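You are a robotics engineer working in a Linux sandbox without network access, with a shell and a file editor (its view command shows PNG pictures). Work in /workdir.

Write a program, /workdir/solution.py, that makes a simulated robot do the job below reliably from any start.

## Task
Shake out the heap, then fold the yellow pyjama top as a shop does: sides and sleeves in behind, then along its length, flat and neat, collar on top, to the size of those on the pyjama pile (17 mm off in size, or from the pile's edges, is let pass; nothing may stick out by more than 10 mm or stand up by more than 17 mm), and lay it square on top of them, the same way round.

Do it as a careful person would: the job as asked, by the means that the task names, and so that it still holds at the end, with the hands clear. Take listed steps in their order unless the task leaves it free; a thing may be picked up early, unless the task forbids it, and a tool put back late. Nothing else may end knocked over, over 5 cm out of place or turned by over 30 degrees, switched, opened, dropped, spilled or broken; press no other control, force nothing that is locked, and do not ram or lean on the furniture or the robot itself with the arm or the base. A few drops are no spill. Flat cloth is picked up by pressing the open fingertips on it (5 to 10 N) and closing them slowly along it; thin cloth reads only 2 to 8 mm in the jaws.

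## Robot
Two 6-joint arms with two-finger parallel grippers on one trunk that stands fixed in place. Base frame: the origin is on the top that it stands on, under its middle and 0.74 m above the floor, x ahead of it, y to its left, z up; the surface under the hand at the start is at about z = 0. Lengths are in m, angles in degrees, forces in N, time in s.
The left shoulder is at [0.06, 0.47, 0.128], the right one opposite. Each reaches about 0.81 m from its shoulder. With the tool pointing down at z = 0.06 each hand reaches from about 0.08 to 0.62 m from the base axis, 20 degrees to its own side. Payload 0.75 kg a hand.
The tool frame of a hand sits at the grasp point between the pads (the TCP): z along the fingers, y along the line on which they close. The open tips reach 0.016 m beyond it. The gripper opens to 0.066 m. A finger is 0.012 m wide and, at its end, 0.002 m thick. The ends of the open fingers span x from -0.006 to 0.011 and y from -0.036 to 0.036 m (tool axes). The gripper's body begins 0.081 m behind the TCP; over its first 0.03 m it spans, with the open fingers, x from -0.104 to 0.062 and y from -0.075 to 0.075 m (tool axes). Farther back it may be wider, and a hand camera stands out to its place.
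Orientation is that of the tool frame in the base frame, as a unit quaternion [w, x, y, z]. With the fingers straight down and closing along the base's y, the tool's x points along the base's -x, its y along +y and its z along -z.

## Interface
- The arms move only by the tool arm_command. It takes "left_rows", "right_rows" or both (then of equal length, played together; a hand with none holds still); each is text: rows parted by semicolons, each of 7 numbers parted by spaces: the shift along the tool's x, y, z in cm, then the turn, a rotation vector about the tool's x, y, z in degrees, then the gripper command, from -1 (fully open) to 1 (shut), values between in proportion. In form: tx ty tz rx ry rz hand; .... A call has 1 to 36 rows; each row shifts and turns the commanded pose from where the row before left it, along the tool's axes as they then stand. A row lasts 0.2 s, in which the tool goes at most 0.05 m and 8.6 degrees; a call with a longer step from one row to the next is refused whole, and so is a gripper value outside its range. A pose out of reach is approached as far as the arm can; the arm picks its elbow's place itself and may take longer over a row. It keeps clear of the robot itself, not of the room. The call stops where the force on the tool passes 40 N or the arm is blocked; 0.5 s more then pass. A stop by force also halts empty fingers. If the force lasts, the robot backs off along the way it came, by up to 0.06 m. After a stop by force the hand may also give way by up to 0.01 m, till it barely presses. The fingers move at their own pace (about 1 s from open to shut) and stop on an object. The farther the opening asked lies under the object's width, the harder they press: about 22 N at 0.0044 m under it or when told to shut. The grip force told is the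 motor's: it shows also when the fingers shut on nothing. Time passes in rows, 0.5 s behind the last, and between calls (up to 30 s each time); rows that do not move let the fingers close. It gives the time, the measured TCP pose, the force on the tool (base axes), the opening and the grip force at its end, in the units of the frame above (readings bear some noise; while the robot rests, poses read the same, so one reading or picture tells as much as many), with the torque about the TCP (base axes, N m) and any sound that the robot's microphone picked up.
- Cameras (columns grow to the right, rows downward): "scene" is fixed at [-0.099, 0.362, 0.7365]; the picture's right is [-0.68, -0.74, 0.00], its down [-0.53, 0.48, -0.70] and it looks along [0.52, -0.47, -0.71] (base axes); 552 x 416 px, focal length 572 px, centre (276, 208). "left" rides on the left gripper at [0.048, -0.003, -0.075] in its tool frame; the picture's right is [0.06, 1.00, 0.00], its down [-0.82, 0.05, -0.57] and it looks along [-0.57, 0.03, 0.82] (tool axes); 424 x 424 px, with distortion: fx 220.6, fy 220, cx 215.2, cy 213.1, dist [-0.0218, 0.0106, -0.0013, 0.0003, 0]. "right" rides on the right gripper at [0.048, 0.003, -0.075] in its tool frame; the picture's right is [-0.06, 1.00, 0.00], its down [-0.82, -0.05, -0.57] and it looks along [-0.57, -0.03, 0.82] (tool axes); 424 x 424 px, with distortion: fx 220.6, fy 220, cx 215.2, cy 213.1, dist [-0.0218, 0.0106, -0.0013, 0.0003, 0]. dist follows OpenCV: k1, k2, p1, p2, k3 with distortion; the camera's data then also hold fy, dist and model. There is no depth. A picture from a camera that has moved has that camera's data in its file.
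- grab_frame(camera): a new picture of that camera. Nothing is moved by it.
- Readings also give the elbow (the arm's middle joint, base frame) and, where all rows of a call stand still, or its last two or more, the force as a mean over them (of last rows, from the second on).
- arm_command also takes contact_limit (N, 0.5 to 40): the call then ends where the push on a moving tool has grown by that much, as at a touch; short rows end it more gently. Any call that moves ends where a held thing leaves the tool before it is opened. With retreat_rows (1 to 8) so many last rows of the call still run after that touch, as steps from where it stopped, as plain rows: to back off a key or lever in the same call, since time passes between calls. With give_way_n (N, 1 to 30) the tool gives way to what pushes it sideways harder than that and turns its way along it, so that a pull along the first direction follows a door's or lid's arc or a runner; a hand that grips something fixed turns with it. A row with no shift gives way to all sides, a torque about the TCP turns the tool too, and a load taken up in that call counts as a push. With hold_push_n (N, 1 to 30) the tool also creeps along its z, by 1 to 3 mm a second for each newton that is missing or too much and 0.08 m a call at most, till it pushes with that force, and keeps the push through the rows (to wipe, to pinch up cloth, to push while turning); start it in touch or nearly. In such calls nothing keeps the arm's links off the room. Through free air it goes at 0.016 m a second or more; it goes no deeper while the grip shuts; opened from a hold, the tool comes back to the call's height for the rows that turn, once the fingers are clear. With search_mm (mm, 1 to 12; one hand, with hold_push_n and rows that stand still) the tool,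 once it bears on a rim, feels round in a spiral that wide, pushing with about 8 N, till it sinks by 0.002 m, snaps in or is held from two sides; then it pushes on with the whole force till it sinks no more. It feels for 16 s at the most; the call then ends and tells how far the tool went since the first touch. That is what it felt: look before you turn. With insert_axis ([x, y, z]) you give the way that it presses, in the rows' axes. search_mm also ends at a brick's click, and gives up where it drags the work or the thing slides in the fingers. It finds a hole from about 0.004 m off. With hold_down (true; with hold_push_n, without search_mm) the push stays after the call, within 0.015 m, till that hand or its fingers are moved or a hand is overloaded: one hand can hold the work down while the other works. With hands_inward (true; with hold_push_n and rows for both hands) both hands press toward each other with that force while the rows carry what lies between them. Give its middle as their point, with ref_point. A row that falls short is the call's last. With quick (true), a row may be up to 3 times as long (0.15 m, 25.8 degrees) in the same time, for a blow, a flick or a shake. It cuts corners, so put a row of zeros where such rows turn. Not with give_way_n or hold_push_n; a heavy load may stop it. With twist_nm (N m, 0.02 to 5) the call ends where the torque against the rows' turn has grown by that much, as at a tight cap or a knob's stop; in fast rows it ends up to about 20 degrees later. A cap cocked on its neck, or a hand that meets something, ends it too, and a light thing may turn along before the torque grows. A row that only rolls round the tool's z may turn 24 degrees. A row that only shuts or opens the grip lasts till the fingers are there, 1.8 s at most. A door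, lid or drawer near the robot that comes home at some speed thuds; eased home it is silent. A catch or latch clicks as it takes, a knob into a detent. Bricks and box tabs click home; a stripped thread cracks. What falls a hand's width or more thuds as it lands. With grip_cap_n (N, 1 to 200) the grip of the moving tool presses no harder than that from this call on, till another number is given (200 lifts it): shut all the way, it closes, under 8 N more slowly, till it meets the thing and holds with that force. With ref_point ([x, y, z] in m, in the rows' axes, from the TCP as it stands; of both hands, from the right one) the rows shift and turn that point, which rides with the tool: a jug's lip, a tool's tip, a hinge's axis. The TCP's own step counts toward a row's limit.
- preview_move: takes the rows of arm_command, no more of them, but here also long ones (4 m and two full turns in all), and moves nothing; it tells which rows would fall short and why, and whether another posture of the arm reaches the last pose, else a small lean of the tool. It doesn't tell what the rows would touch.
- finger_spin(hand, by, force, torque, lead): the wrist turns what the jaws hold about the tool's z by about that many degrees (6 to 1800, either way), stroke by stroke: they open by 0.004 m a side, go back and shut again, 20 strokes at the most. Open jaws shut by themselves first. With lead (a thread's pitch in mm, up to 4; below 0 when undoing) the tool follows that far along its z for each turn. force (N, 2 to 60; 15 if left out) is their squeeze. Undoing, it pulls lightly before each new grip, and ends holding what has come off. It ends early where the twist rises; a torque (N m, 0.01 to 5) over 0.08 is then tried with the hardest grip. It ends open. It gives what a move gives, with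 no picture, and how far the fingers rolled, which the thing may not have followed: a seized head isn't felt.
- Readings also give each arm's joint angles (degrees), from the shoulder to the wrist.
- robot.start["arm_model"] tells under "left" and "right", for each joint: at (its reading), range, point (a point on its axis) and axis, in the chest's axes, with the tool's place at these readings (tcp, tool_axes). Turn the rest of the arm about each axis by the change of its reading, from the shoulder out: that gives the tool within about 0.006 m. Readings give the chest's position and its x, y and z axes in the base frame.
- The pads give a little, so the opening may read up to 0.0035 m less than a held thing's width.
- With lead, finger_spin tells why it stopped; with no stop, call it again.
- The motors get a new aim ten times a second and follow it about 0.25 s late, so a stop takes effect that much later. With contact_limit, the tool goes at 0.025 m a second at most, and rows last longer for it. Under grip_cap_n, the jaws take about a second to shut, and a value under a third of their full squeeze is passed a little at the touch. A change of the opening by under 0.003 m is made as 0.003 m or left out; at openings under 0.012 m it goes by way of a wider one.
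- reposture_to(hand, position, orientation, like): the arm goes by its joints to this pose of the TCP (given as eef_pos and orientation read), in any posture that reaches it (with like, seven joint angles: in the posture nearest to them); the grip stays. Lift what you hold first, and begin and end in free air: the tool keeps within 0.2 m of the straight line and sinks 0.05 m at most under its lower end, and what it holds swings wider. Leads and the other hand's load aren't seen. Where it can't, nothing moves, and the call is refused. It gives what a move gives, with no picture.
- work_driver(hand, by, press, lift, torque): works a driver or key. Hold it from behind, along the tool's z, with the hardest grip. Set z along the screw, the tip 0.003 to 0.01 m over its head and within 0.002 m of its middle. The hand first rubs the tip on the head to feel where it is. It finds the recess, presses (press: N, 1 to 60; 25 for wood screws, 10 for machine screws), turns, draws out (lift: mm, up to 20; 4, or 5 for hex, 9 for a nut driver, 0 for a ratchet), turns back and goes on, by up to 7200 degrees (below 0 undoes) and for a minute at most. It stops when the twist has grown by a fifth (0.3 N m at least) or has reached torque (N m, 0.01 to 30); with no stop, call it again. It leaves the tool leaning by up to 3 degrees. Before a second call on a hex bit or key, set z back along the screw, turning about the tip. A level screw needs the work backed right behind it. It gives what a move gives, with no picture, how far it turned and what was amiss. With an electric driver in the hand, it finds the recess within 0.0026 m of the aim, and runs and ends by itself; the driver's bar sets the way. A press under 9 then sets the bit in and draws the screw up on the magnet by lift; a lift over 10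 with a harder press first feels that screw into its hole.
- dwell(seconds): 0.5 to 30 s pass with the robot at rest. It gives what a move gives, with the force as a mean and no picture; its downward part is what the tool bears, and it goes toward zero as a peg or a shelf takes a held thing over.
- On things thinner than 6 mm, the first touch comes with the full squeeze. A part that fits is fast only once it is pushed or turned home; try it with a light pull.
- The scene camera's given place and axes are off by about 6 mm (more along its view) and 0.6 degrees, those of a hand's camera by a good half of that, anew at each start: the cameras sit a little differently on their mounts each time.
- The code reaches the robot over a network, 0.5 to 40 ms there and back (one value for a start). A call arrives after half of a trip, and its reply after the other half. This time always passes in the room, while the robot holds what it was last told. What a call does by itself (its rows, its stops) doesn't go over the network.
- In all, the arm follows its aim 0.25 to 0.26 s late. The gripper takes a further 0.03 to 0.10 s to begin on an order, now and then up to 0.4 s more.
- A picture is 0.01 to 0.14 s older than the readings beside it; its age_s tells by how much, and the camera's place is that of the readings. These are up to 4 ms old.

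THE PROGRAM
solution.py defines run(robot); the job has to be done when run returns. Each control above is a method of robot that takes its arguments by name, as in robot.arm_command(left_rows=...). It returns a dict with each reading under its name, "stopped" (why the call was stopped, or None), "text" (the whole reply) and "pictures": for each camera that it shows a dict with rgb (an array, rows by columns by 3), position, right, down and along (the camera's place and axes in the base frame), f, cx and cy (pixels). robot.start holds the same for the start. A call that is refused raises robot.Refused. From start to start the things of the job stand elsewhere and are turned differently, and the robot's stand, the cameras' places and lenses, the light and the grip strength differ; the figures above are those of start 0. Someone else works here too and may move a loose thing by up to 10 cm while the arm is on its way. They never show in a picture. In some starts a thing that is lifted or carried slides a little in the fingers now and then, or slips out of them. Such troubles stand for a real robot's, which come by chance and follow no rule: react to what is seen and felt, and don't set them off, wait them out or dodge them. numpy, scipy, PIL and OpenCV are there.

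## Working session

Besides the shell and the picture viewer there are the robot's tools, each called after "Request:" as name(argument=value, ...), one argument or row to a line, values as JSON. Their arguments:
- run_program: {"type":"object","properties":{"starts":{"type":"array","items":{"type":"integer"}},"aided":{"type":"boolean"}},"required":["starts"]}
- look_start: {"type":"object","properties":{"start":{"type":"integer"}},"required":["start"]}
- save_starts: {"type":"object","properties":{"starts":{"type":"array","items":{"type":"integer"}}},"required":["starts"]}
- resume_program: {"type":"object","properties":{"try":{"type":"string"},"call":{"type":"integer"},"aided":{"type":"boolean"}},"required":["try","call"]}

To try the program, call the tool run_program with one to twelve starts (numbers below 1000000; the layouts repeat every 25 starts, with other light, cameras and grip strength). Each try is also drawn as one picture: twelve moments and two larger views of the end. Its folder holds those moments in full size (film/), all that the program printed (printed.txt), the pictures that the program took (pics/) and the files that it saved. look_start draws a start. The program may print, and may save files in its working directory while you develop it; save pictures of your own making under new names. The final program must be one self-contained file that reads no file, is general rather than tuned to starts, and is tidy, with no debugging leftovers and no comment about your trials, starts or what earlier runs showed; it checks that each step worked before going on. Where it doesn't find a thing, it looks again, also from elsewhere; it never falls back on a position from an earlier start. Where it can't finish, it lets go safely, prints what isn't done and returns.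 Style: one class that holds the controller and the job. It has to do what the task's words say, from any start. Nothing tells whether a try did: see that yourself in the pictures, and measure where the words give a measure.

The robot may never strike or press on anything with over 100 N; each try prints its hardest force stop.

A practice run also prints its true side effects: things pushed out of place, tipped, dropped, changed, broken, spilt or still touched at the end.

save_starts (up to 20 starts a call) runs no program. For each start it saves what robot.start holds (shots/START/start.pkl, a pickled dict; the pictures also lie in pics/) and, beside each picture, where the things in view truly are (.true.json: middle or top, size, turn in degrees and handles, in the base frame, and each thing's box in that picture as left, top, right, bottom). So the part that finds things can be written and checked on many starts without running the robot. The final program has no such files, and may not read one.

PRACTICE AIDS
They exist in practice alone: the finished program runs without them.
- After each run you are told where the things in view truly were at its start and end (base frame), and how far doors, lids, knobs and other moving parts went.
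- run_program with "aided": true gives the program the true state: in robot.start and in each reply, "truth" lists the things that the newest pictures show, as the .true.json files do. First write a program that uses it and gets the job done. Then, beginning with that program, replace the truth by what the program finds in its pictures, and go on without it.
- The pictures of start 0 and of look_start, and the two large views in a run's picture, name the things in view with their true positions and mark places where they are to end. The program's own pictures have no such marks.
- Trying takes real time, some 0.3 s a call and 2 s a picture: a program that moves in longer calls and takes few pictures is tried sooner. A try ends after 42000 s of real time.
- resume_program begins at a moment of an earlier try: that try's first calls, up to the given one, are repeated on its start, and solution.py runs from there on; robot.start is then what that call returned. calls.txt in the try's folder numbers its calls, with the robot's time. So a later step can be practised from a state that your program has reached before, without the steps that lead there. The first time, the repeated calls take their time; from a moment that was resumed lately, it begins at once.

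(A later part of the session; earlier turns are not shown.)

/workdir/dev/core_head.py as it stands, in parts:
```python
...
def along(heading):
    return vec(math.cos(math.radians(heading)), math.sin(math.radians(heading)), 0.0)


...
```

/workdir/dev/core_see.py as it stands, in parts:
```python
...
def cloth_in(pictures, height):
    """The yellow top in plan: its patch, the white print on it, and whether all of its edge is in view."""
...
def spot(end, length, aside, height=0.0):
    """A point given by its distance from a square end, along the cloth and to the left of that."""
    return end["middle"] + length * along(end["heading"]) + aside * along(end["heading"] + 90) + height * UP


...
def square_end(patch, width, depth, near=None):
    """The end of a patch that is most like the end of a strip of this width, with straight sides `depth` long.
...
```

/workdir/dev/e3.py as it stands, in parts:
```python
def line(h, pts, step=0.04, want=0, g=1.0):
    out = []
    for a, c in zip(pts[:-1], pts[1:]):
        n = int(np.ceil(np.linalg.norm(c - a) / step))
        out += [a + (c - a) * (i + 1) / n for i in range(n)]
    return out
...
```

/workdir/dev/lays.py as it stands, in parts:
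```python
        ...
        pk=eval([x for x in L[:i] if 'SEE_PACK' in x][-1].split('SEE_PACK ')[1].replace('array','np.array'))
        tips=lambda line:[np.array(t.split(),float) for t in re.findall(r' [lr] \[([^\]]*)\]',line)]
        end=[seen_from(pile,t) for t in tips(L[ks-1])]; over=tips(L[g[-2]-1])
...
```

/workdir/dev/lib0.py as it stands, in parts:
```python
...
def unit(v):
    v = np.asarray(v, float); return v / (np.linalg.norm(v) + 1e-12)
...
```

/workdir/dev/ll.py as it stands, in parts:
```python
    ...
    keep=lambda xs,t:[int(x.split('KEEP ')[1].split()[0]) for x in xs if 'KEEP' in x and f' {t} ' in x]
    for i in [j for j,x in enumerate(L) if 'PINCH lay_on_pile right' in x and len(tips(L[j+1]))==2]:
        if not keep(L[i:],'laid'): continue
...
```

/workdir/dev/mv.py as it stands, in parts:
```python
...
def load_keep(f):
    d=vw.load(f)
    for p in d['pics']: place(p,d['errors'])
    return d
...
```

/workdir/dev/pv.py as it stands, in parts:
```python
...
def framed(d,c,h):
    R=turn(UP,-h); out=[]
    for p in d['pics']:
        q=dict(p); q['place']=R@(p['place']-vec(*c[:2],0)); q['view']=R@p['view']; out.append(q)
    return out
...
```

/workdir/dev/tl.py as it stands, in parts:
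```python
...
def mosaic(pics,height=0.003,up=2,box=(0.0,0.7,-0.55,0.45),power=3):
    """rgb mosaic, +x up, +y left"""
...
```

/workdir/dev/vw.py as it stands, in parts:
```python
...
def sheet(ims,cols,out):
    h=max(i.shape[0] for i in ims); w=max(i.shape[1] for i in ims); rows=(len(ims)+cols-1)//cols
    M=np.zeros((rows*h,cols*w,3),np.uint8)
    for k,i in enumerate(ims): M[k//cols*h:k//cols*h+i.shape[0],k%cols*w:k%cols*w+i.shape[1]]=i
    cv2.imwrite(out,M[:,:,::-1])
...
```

View /workdir/pics/v.png

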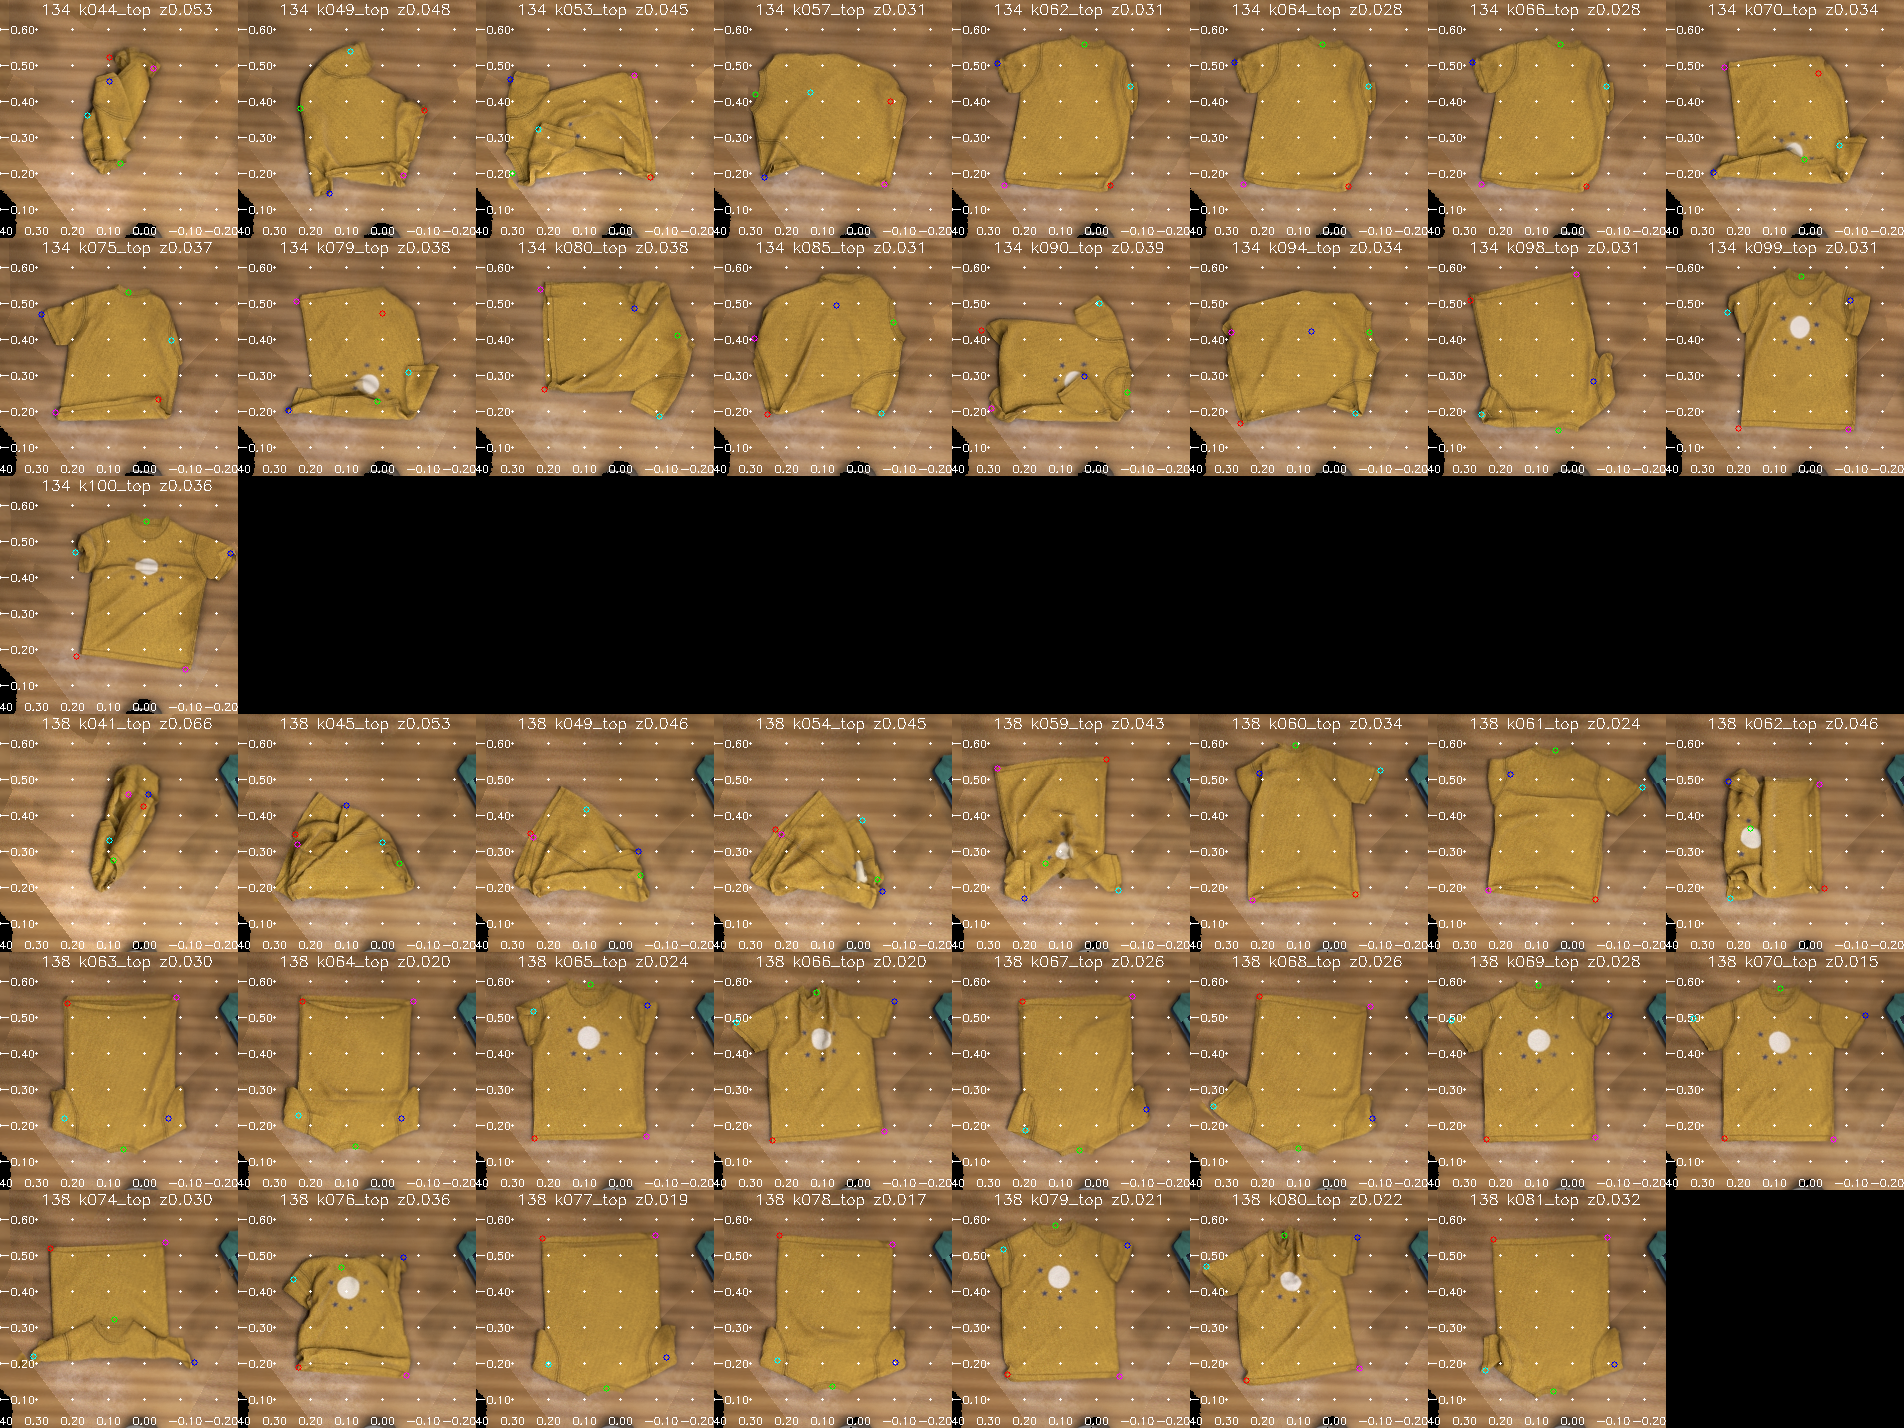

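```bash
cd /workdir; for d in runs/029_start* runs/030_start* runs/031_start*; do grep -B2 "PINCH lay_on_pile left" $d/log.txt | grep -v "^--" | sed -E "s/^\[([0-9.]+) [^]]*\] +//; s/\{'hold_push_n': 7.0, 'insert_axis': //" | paste - - - | sed "s|^|${d#runs/} |" ; done | awk '{print $NF, $0}' | sort -n | cut -c1-230 | sed 's/PINCH.*//' | head -30; grep -B14 "cannot reach" runs/031_start138/log.txt | head -16 | cut -c1-250
```

```text
0.0033 029_start147 3  l [0.19  0.129 0.019] e[-3.  1.  2.] F[0.4, 0.1, 2.1] g0.0659 	16 [-0.3171, 0.3746, 0.8713]} l [0.21  0.107 0.004] e[-4.  0. -1.] F[-3.8, 2.6, 7.7] g0.0033 	
0.0036 030_start173 3  l [0.216 0.115 0.017] e[ 2.  0. -0.] F[-0.8, -0.6, 1.1] g0.0659 	16 [-0.24, 0.3746, 0.8956]} l [0.233 0.093 0.008] e[-1.  0.  3.] F[-3.3, 3.9, 7.2] g0.0036 	
0.0041 031_start152 3  l [0.21  0.133 0.017] e[-1.  0. -0.] F[1.3, 0.1, 1.5] g0.0659 	16 [-0.3171, 0.3746, 0.8713]} l [0.232 0.113 0.009] e[-2. -1.  4.] F[-1.8, 0.5, 10.9] g0.0041 	
0.0043 029_start134 STOP lay_on_pile stopped in row 13 (left hand): the force on the tool passed its limit at 40 N (the readings are from after the stop); the commanded pose is now the measured one	1  l [0.197 0.106 0.008] e[-0.  
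0.0052 030_start174 3  l [0.202 0.126 0.017] e[-1.  1.  0.] F[0.0, -0.3, 1.4] g0.0656 	16 [-0.3171, 0.3746, 0.8713]} l [0.224 0.105 0.006] e[-1. -0.  1.] F[-2.0, 2.2, 8.3] g0.0052 	
0.006 029_start126 3  l [0.197 0.119 0.018] e[-1. -1.  1.] F[0.7, -0.6, 1.9] g0.066 	16 [-0.24, 0.3746, 0.8956]} l [0.215 0.099 0.01 ] e[-3.  0.  5.] F[-3.6, 4.2, 8.9] g0.006 	
0.0062 030_start154 3  l [0.2   0.12  0.018] e[0. 0. 1.] F[0.2, 0.3, 2.0] g0.0659 	16 [-0.3171, 0.3746, 0.8713]} l [0.221 0.101 0.009] e[-1.  0.  4.] F[-3.4, 3.7, 10.0] g0.0062 	
0.0063 030_start165 3  l [0.188 0.142 0.02 ] e[ 0. -1.  3.] F[-1.6, 11.1, 19.0] g0.0659 	16 [-0.3918, 0.3746, 0.8403]} l [0.212 0.124 0.014] e[ 1. -1.  9.] F[-0.8, 1.1, 7.7] g0.0063 	
0.0063 031_start142 3  l [0.227 0.109 0.018] e[ 0. -0.  1.] F[-2.9, 7.8, 19.5] g0.0661 	16 [-0.161, 0.3746, 0.9131]} l [0.248 0.087 0.011] e[-0. -1.  6.] F[-1.8, 1.9, 9.4] g0.0063 	
0.0063 031_start147 3  l [0.216 0.127 0.019] e[-0.  0.  2.] F[0.5, -1.3, 1.5] g0.0659 	16 [-0.24, 0.3746, 0.8956]} l [0.237 0.106 0.006] e[-1. -1.  1.] F[-3.0, 2.3, 8.9] g0.0063 	
0.0064 031_start155 3  l [0.191 0.107 0.019] e[-0. -1.  2.] F[1.0, 0.5, 1.3] g0.0656 	16 [-0.3918, 0.3746, 0.8403]} l [0.214 0.087 0.008] e[-1. -2.  3.] F[-1.0, 1.0, 8.7] g0.0064 	
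0.0065 029_start137 STOP lay_on_pile stopped in row 13 (left hand): the force on the tool passed its limit at 40 N (the readings are from after the stop); the commanded pose is now the measured one	1  l [0.211 0.14  0.01 ] e[-1.  
0.0065 030_start163 3  l [0.189 0.124 0.017] e[0. 0. 0.] F[1.0, 0.2, 1.3] g0.066 	16 [-0.3918, 0.3746, 0.8403]} l [0.21  0.107 0.009] e[-2.  1.  4.] F[-3.9, 3.9, 10.0] g0.0065 	
0.0065 030_start173 3  l [0.191 0.105 0.017] e[-0.  1.  0.] F[1.1, -1.1, 2.2] g0.0659 	16 [-0.24, 0.3746, 0.8956]} l [0.209 0.083 0.006] e[-3.  1.  1.] F[-3.6, 5.3, 9.6] g0.0065 	
0.0065 030_start173 3  l [0.193 0.138 0.018] e[1. 0. 2.] F[-0.2, -0.4, 2.5] g0.0655 	16 [-0.24, 0.3746, 0.8956]} l [0.211 0.116 0.006] e[-2.  0.  1.] F[-2.7, 3.2, 8.5] g0.0065 	
0.0066 029_start143 3  l [0.19  0.107 0.017] e[ 1.  0. -0.] F[0.2, -0.5, 1.5] g0.066 	16 [-0.3171, 0.3746, 0.8713]} l [0.208 0.085 0.006] e[-2.  0.  1.] F[-3.7, 1.6, 8.0] g0.0066 	
0.0066 031_start155 3  l [0.216 0.14  0.018] e[ 1. -1.  1.] F[0.1, -1.4, 1.2] g0.066 	16 [-0.24, 0.3746, 0.8956]} l [0.237 0.12  0.006] e[-1. -1.  1.] F[-2.7, 2.4, 7.9] g0.0066 	
0.0066 031_start171 3  l [0.21  0.135 0.019] e[-1.  1.  2.] F[-2.7, 7.0, 13.6] g0.066 	16 [-0.3171, 0.3746, 0.8713]} l [0.232 0.114 0.012] e[-2.  0.  7.] F[-4.6, 3.5, 9.8] g0.0066 	
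0.0067 029_start146 3  l [0.228 0.129 0.018] e[-0.  2.  2.] F[0.6, 4.4, 9.0] g0.0661 	16 [-0.3171, 0.3746, 0.8713]} l [0.249 0.109 0.011] e[-3.  0.  6.] F[-2.1, 2.2, 8.2] g0.0067 	
0.0067 031_start146 3  l [0.212 0.137 0.018] e[-1.  1.  1.] F[0.1, -1.2, 2.2] g0.0661 	16 [-0.24, 0.3746, 0.8956]} l [0.232 0.115 0.01 ] e[-1.  1.  5.] F[-3.0, 4.1, 9.1] g0.0067 	
0.0067 031_start158 3  l [0.182 0.123 0.017] e[-0.  0. -0.] F[0.2, 0.1, 2.8] g0.0656 	16 [-0.3171, 0.3746, 0.8713]} l [0.201 0.1   0.007] e[-2. -1.  2.] F[-2.4, 3.8, 8.0] g0.0067 	
0.0068 029_start141 3  l [0.182 0.108 0.017] e[-1.  0.  0.] F[0.6, -0.1, 2.0] g0.0661 	16 [-0.3171, 0.3746, 0.8713]} l [0.202 0.086 0.008] e[-3. -1.  3.] F[-2.4, 2.0, 8.2] g0.0068 	
0.0068 031_start173 3  l [0.218 0.129 0.019] e[ 0. -1.  2.] F[1.0, -0.9, 2.3] g0.0659 	16 [-0.24, 0.3746, 0.8956]} l [0.236 0.107 0.008] e[-0. -1.  2.] F[-2.9, 3.9, 8.5] g0.0068 	
0.0069 029_start144 3  l [0.185 0.116 0.017] e[-1.  0. -0.] F[0.5, -1.2, 1.6] g0.0657 	16 [-0.24, 0.3746, 0.8956]} l [0.203 0.094 0.006] e[-2.  1.  1.] F[-2.4, 3.5, 8.4] g0.0069 	
0.0069 030_start171 3  l [0.212 0.107 0.019] e[1. 1. 2.] F[-1.6, 12.6, 22.4] g0.066 	16 [-0.3171, 0.3746, 0.8713]} l [0.233 0.086 0.013] e[ 1. -1.  7.] F[-2.9, 3.2, 9.9] g0.0069 	
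0.0069 030_start171 3  l [0.233 0.14  0.019] e[-0.  1.  2.] F[-0.5, 7.1, 14.9] g0.0657 	16 [-0.24, 0.3746, 0.8956]} l [0.251 0.117 0.012] e[-2. -1.  7.] F[-3.3, 3.4, 9.7] g0.0069 	
0.007 029_start131 3  l [0.188 0.116 0.017] e[0. 0. 0.] F[0.1, 0.6, 1.9] g0.0661 	16 [-0.3171, 0.3746, 0.8713]} l [0.208 0.095 0.007] e[-1. -0.  2.] F[-3.3, 3.7, 9.5] g0.007 	
0.007 030_start150 3  l [0.184 0.11  0.017] e[-1.  0.  0.] F[-0.3, -1.3, 1.1] g0.0658 	16 [-0.3171, 0.3746, 0.8713]} l [0.205 0.09  0.008] e[-2.  1.  3.] F[-2.2, 2.7, 8.0] g0.007 	
0.007 030_start158 3  l [0.179 0.122 0.017] e[-2.  0. -0.] F[0.5, -1.2, 2.0] g0.0659 	16 [-0.24, 0.3746, 0.8956]} l [0.199 0.098 0.007] e[-1. -1.  2.] F[-1.4, 3.1, 8.6] g0.007 	
0.007 031_start152 3  l [0.203 0.13  0.018] e[ 1. -1.  1.] F[1.7, -0.8, 1.9] g0.0659 	16 [-0.3918, 0.3746, 0.8403]} l [0.225 0.113 0.008] e[-1.  1.  3.] F[-3.8, 3.3, 7.3] g0.007 	
[1269.9 8138 #971] KEEP 74 top {'centre': [0.324, 0.09, 0.006], 'corners': [[0.196, 0.311, 0.016], [0.192, -0.141, 0.016], [0.535, -0.059, 0.002], [0.52, 0.261, 0.006]], 'top_z': 0.03, 'own_corners': [[0.52, 0.261, 0.006], [0.535, -0.059, 0.002], [0.
[1269.9 8138 #971] SQUARE_END {'middle': array([0.531, 0.105, 0.   ]), 'heading': -177.363, 'width': 0.32, 'fit': 1.0, 'length': 0.32}
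[1269.9 8138 #971] SEE_TOP {'middle': array([0.531, 0.105, 0.   ]), 'heading': -177.363, 'width': 0.32, 'fit': 1.0, 'length': 0.32, 'face_up': False, 'curled': [1]}
[1272.4 8140 #972]    8  l [0.517 0.247 0.125] e[-1. -1. -2.] F[0.8, -0.4, 1.3] g0.04 r [ 0.528 -0.042  0.117] e[-3. -3. -9.] F[-3.3, -2.5, -0.1] g0.04 
[1272.4 8141 #974] BARED 0.0
[1273.8 8142 #975]    3  l [0.518 0.248 0.03 ] e[ 0. -0. -2.] F[1.2, -1.2, 0.9] g0.04 r [ 0.532 -0.042  0.026] e[ 1. -3. -5.] F[2.6, 0.7, 2.3] g0.04 
[1274.9 8148 #976]    3  l [0.517 0.249 0.006] e[-0.  1. -0.] F[0.6, 0.1, 10.3] g0.0397 
[1278.2 8179 #977]    13 {'hold_push_n': 7.0, 'insert_axis': [0.0, 0.0698, 0.9976]} l [0.501 0.25  0.006] e[3. 2. 1.] F[5.3, -1.3, 8.7] g0.0022 
[1278.2 8179 #977] PINCH lay_by_hem left 0.0022
[1279.3 8190 #978]    3  r [ 0.533 -0.042  0.012] e[ 2. -2.  6.] F[-3.0, -6.5, 16.0] g0.0384 
[1282.7 8221 #979]    13 {'hold_push_n': 7.0, 'insert_axis': [0.5722, -0.0698, 0.8172]} r [ 0.514 -0.041  0.012] e[ 3. -1.  7.] F[8.5, 3.7, 8.5] g0.0015 
[1282.7 8221 #979] PINCH lay_by_hem right 0.0015
[1285.4 8260 #980]    11  l [0.452 0.238 0.471] e[3. 2. 2.] F[-3.9, 2.5, -6.9] g0.0022 r [ 0.458 -0.06   0.459] e[  9.   4. -10.] F[-2.8, -1.1, -3.9] g0.0015 
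[1287.5 8283 #981]    8 {'quick': True} l [0.448 0.236 0.475] e[-2. -0.  5.] F[1.6, -0.9, 2.8] g0.0022 r [ 0.45  -0.063  0.471] e[0. 1. 2.] F[2.1, -0.3, 2.8] g0.0015 
[1287.5 8283 #981] PRINT While laying the top flat, the right hand cannot reach [ 0.62 -0.07  0.46].
--
```

```bash
cd /workdir; for r in 028 029 030; do ls runs/${r}_start*/k*.pkl | sed 's/.*k[0-9]*_//' | sort | uniq -c | paste -sd' '; done; cat dev/pk.py; python3 dev/pk.py 031 all
```

```text
     22 g_draw_.pkl      36 g_fetch.pkl      39 g_lay_o.pkl      18 g_mishap.pkl     460 g_shake.pkl      24 heap.pkl      51 laid.pkl      26 pack.pkl      62 pile.pkl      56 sides.pkl      14 strip.pkl      38 tangle.pkl     204 top.pkl
      2 final.pkl      14 g_draw_.pkl      33 g_fetch.pkl      54 g_lay_o.pkl      30 g_mishap.pkl     261 g_shake.pkl      42 laid.pkl      72 pile.pkl
      8 final.pkl      22 g_draw_.pkl      27 g_fetch.pkl      57 g_lay_o.pkl      23 g_mishap.pkl     231 g_shake.pkl       2 heap.pkl      76 laid.pkl       1 pack.pkl      72 pile.pkl       4 sides.pkl       2 strip.pkl       5 top.pkl
"""pk.py run starts: last pack view before the lay, in its own frame (mirrored as it will lie), beside the first laid view"""
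exec(open("/workdir/dev/pv.py").read().split("a=sys.argv; ims=[]; box=(-0.15")[0])
a=sys.argv; ims=[]; box=(-0.15,0.15,-0.13,0.13)
for dd in sorted(glob.glob(f'/workdir/runs/{a[1]}_start*'),key=lambda d:int(d.split('start')[1])):
    s=dd.split('start')[1]
    if a[2]!='all' and s not in a[2].split(','): continue
    fs=files(a[1],['pack','laid'],[s]); k=[i for i,f in enumerate(fs) if 'laid' in f]
    if not k: continue
    d=load_keep(fs[k[0]-1]); e=square_end(cloth_in(d['pics'],0.014)['patch'],0.18,0.17,180); c=spot(e,0.1145,0); h=e['heading']
    m=mosaic(framed(d,c,h),0.02,2,box,power=5)[:300,:260].copy(); t=d['truth']
    L=lambda P:(np.array(P)[...,:2]-c[:2])@np.stack([along(h),along(h+90)],1)[:2]
    for P in t['own_corners'][:2]: u,v=L(P); cv2.circle(m,(int(130-1000*v),int(150-1000*u)),3,(0,0,255),1)
    m=m[:,::-1].copy()
    d=load_keep(fs[k[0]]); c,h=d['piles'][True]; h+=90; t=d['truth']
    n=mosaic(framed(d,c,h),0.062,2,box,power=5)[:300,:260].copy()
    for P in t['own_corners'][:2]: u,v=L(P); cv2.circle(n,(int(130-1000*v),int(150-1000*u)),3,(0,0,255),1)
    for q in (m,n): cv2.rectangle(q,(130-95,150-115),(130+95,150+115),(255,255,255),1)
    cv2.putText(m,s,(4,14),0,0.5,(255,255,255),1); ims+=[m,n]
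vw.sheet(ims,6,'/workdir/pics/v.png')
```

View /workdir/pics/v.png

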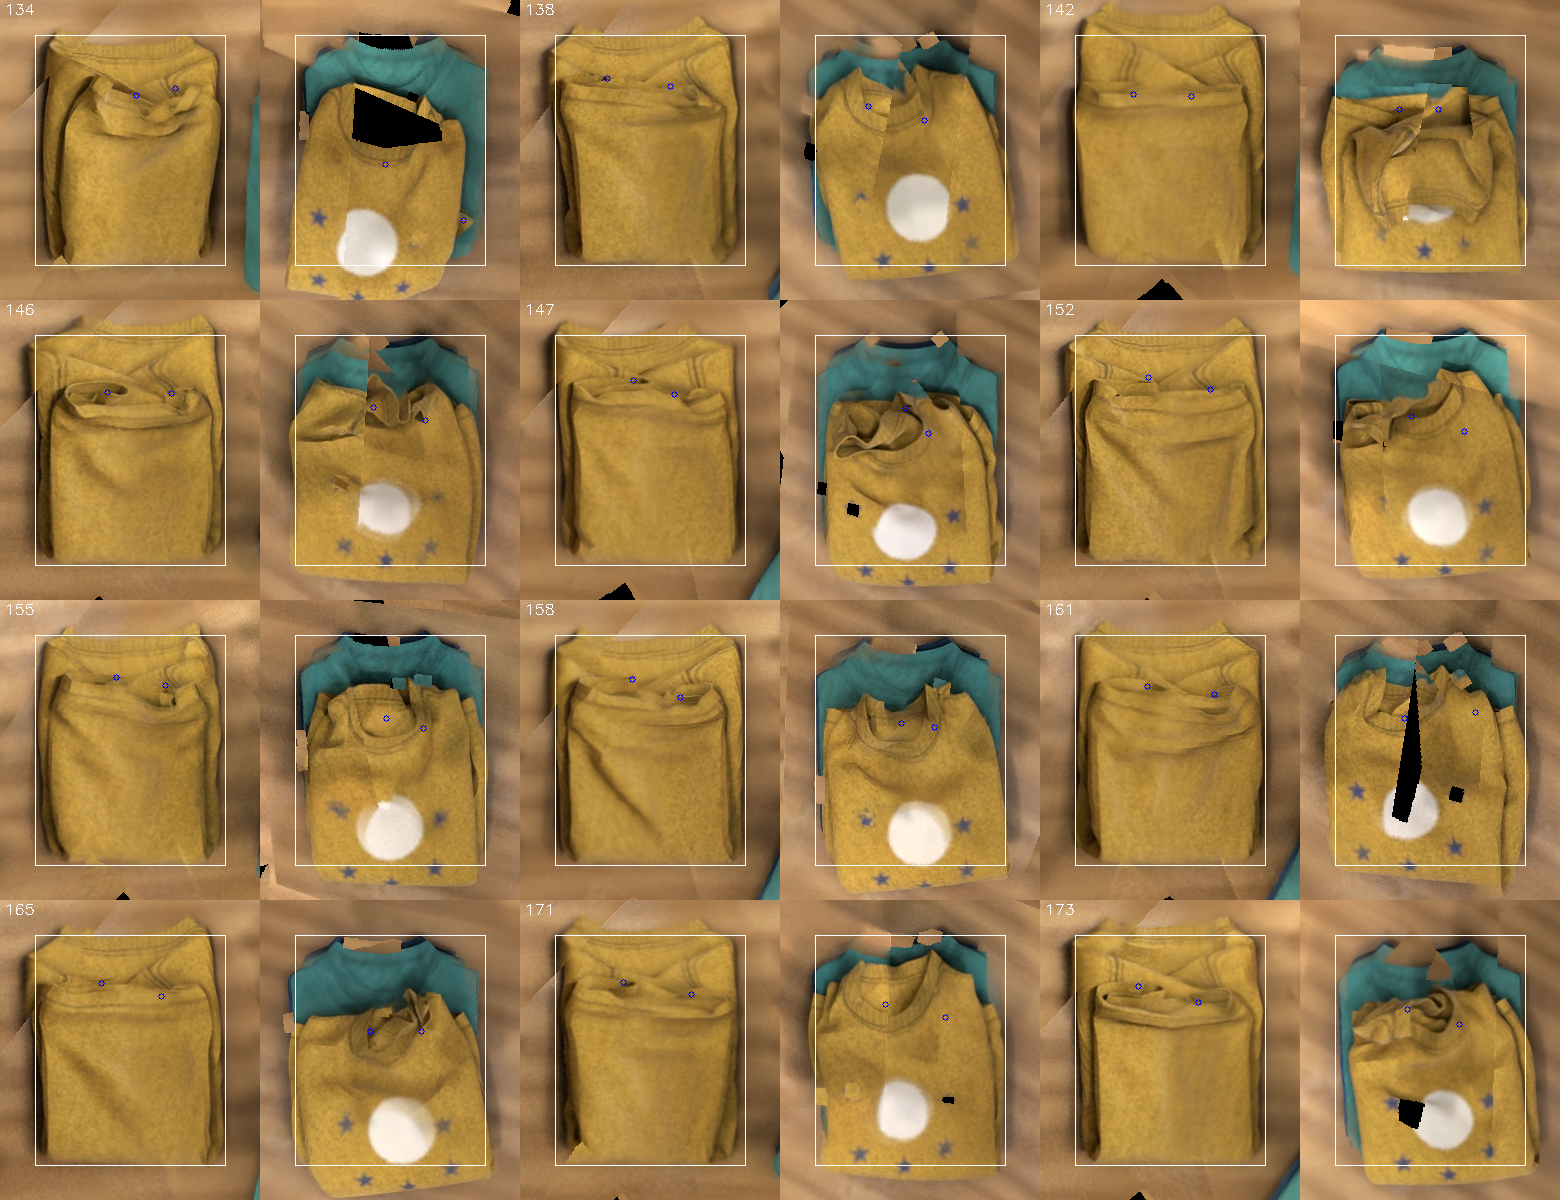

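```bash
cd /workdir; cat > /tmp/fg.py <<'EOF'
exec(open("/workdir/dev/pv.py").read().split("a=sys.argv; ims=[]; box=(-0.15")[0])
import re
ims=[]; box=(-0.04,0.16,-0.13,0.13)
for dd in sorted(glob.glob('/workdir/runs/031_start*')):
    L=open(dd+'/log.txt').read().split('\n')
    for i in [j for j,l in enumerate(L) if 'PINCH lay_on_pile right' in l]:
        k=[int(l.split('KEEP ')[1].split()[0]) for l in L[:i] if 'KEEP' in l and ' pack ' in l][-1]
        d=load_keep(f'{dd}/k{k:03d}_pack.pkl'); e=square_end(cloth_in(d['pics'],0.014)['patch'],0.18,0.17,180); c=spot(e,0.1145,0); h=e['heading']
        m=mosaic(framed(d,c,h),0.016,3,box,power=5).copy()
        F=lambda P:(np.array(P)[...,:2]-c[:2])@np.stack([along(h),along(h+90)],1)[:2]
        pix=lambda q:(int(1500*(box[3]-q[1])),int(1500*(box[1]-q[0])))
        g=[]
        for j in (i,[j for j in range(i) if 'PINCH lay_on_pile left' in L[j]][-1]):
            a,b=(F(np.array(re.search(r' [lr] \[([^\]]*)\]',L[n]).group(1).split(),float)) for n in (j-2,j-1))
            u=unit(b-a); cv2.line(m,pix(a-.03*u),pix(a+.03*u),(255,0,0),1); cv2.circle(m,pix(b),3,(0,0,255),1); g.append(L[j].split()[-1])
        for P in d['truth']['own_corners'][2:]: cv2.circle(m,pix(F(P)),3,(0,255,255),1)
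        cv2.putText(m,dd[-3:]+' r%s l%s'%tuple(g),(4,14),0,0.5,(255,255,255),1); ims.append(m)
vw.sheet(ims,5,'/workdir/pics/v.png')
EOF
python3 /tmp/fg.py
```

```text
(no output)
```

View /workdir/pics/v.png

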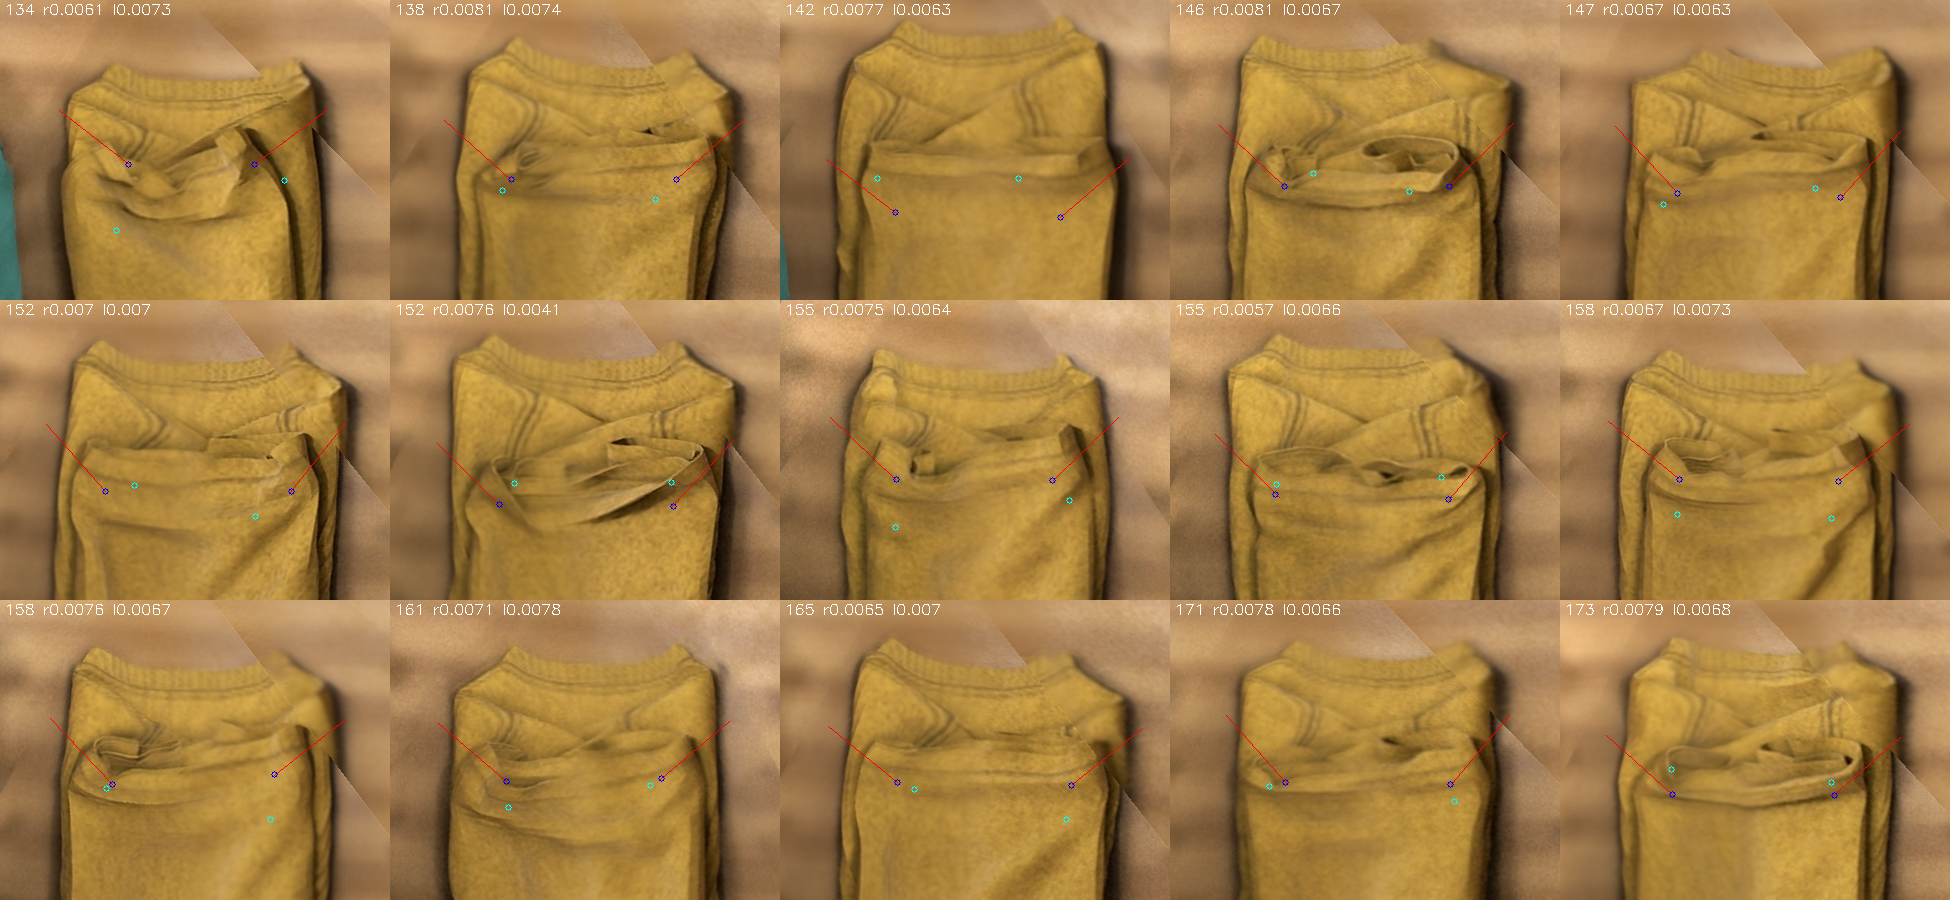

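```bash
cd /workdir; cat > /tmp/tw.py <<'EOF'
import sys,glob,re,numpy as np
num=lambda l,k:float(re.search(r"'%s': (-?[0-9.]+)"%k,l).group(1))
R=[]
for run in ('028','029','030','031'):
  for d in sorted(glob.glob(f'/workdir/runs/{run}_start*')):
    L=open(d+'/log.txt').read().split('\n'); top=None; ws=[]
    for i,l in enumerate(L):
        if 'SEE_TOP {' in l:
            top=l
            if num(l,'fit')>.93 and num(l,'length')>.41: ws.append(round(1e3*num(l,'width')))
        if 'KEEP' in l and ' sides ' in l and top:
            t=eval(l[l.index('{'):l.index(' PILES')]); c=np.array(t['own_corners'])
            R.append((num(top,'width'),run,d[-3:],'true hem %.3f open %.2f'%(np.linalg.norm(c[0]-c[1]),t['lies_open']),'cuffs %.3f'%np.linalg.norm(c[2]-c[3]),ws)); top=None; ws=[]
for r in sorted(R): print(*r)
EOF
python3 /tmp/tw.py | head -42
```

```text
0.307 031 134 true hem 0.302 open 0.93 cuffs 0.480 [300, 307]
0.308 028 105 true hem 0.310 open 0.97 cuffs 0.475 [311, 308]
0.31 029 146 true hem 0.302 open 0.92 cuffs 0.477 [305, 315, 311, 315, 307, 317, 310]
0.31 030 171 true hem 0.303 open 0.95 cuffs 0.484 [298, 310, 311, 313, 310]
0.31 031 171 true hem 0.315 open 0.95 cuffs 0.472 [313, 310]
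0.311 029 146 true hem 0.305 open 0.92 cuffs 0.485 [309, 311]
0.311 029 147 true hem 0.301 open 0.98 cuffs 0.493 [300, 308, 309, 311, 311]
0.311 030 171 true hem 0.316 open 0.95 cuffs 0.482 [293, 317, 314, 311]
0.313 028 111 true hem 0.302 open 0.94 cuffs 0.488 [313, 313]
0.315 028 111 true hem 0.319 open 0.95 cuffs 0.430 [315]
0.315 030 155 true hem 0.300 open 0.96 cuffs 0.459 [312, 307, 315, 315]
0.315 030 173 true hem 0.307 open 0.95 cuffs 0.491 [313, 315, 316, 318, 315]
0.316 029 134 true hem 0.312 open 0.96 cuffs 0.442 [316]
0.316 030 173 true hem 0.282 open 0.97 cuffs 0.492 [314, 316]
0.316 031 155 true hem 0.299 open 0.97 cuffs 0.472 [314, 316, 316]
0.317 028 108 true hem 0.306 open 0.98 cuffs 0.477 [319, 312, 315, 317, 317, 317]
0.318 029 138 true hem 0.297 open 0.93 cuffs 0.452 [322, 309, 314, 311, 318]
0.318 030 155 true hem 0.312 open 0.99 cuffs 0.447 [318]
0.318 030 161 true hem 0.321 open 0.96 cuffs 0.493 [317, 324, 322, 322, 324, 321, 320, 320, 321, 325, 321, 322, 318, 320, 321, 325, 318]
0.318 030 171 true hem 0.310 open 0.99 cuffs 0.479 [307, 312, 312, 312, 316, 304, 313, 314, 317, 314, 318, 317, 318]
0.318 030 173 true hem 0.314 open 0.98 cuffs 0.453 [318]
0.318 031 138 true hem 0.319 open 0.96 cuffs 0.481 [316, 316, 321, 318]
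0.318 031 146 true hem 0.313 open 0.96 cuffs 0.426 [318]
0.318 031 155 true hem 0.309 open 0.96 cuffs 0.451 [318]
0.318 031 158 true hem 0.303 open 0.95 cuffs 0.469 [314, 317, 318, 321, 318]
0.318 031 173 true hem 0.312 open 0.96 cuffs 0.446 [318]
0.319 030 165 true hem 0.318 open 0.96 cuffs 0.491 [308, 311, 322, 319]
0.32 029 138 true hem 0.323 open 0.96 cuffs 0.492 [315, 317, 322, 320]
0.32 030 158 true hem 0.309 open 0.96 cuffs 0.442 [320]
0.32 030 174 true hem 0.293 open 0.97 cuffs 0.478 [304, 313, 315, 319, 318, 319, 320]
0.32 031 147 true hem 0.318 open 0.97 cuffs 0.468 [320, 319, 320]
0.321 028 102 true hem 0.308 open 0.96 cuffs 0.451 [321]
0.321 029 147 true hem 0.319 open 0.98 cuffs 0.468 [318, 317, 321, 321]
0.321 030 167 true hem 0.319 open 0.97 cuffs 0.465 [321, 318, 321]
0.321 031 142 true hem 0.323 open 0.97 cuffs 0.487 [321, 320, 321, 321]
0.322 028 123 true hem 0.318 open 0.97 cuffs 0.455 [318, 317, 314, 320, 324, 322]
0.322 029 134 true hem 0.321 open 0.96 cuffs 0.479 [316, 318, 318, 323, 322]
0.322 029 144 true hem 0.304 open 0.97 cuffs 0.492 [313, 312, 319, 322]
0.322 031 161 true hem 0.315 open 0.97 cuffs 0.482 [322, 319, 322, 324, 322]
0.323 028 100 true hem 0.317 open 0.96 cuffs 0.477 [322, 324, 322, 323]
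0.323 029 126 true hem 0.318 open 0.98 cuffs 0.487 [326, 326, 323]
0.323 030 161 true hem 0.313 open 0.96 cuffs 0.494 [326, 321, 321, 323, 323]
```

```bash
cd /workdir; python3 dev/ph.py 031 138,146,147,152,155,158,161,165,171,173 1 5
```

```text
138 1 true peak 0.034 pctl 20/50/80/99 [0.004 0.019 0.038 0.056] valid 0.58
146 1 true peak 0.033 pctl 20/50/80/99 [0.026 0.03  0.036 0.052] valid 0.84
147 1 true peak 0.049 pctl 20/50/80/99 [0.016 0.021 0.027 0.049] valid 0.79
152 1 true peak 0.036 pctl 20/50/80/99 [0.019 0.024 0.027 0.048] valid 0.83
155 1 true peak 0.034 pctl 20/50/80/99 [0.022 0.026 0.03  0.044] valid 0.95
158 1 true peak 0.035 pctl 20/50/80/99 [0.021 0.024 0.029 0.054] valid 0.97
161 1 true peak 0.033 pctl 20/50/80/99 [0.018 0.03  0.044 0.056] valid 0.40
165 1 true peak 0.033 pctl 20/50/80/99 [0.018 0.029 0.033 0.051] valid 0.89
171 1 true peak 0.032 pctl 20/50/80/99 [0.019 0.024 0.032 0.056] valid 0.96
173 1 true peak 0.034 pctl 20/50/80/99 [0.022 0.027 0.029 0.052] valid 0.59
```

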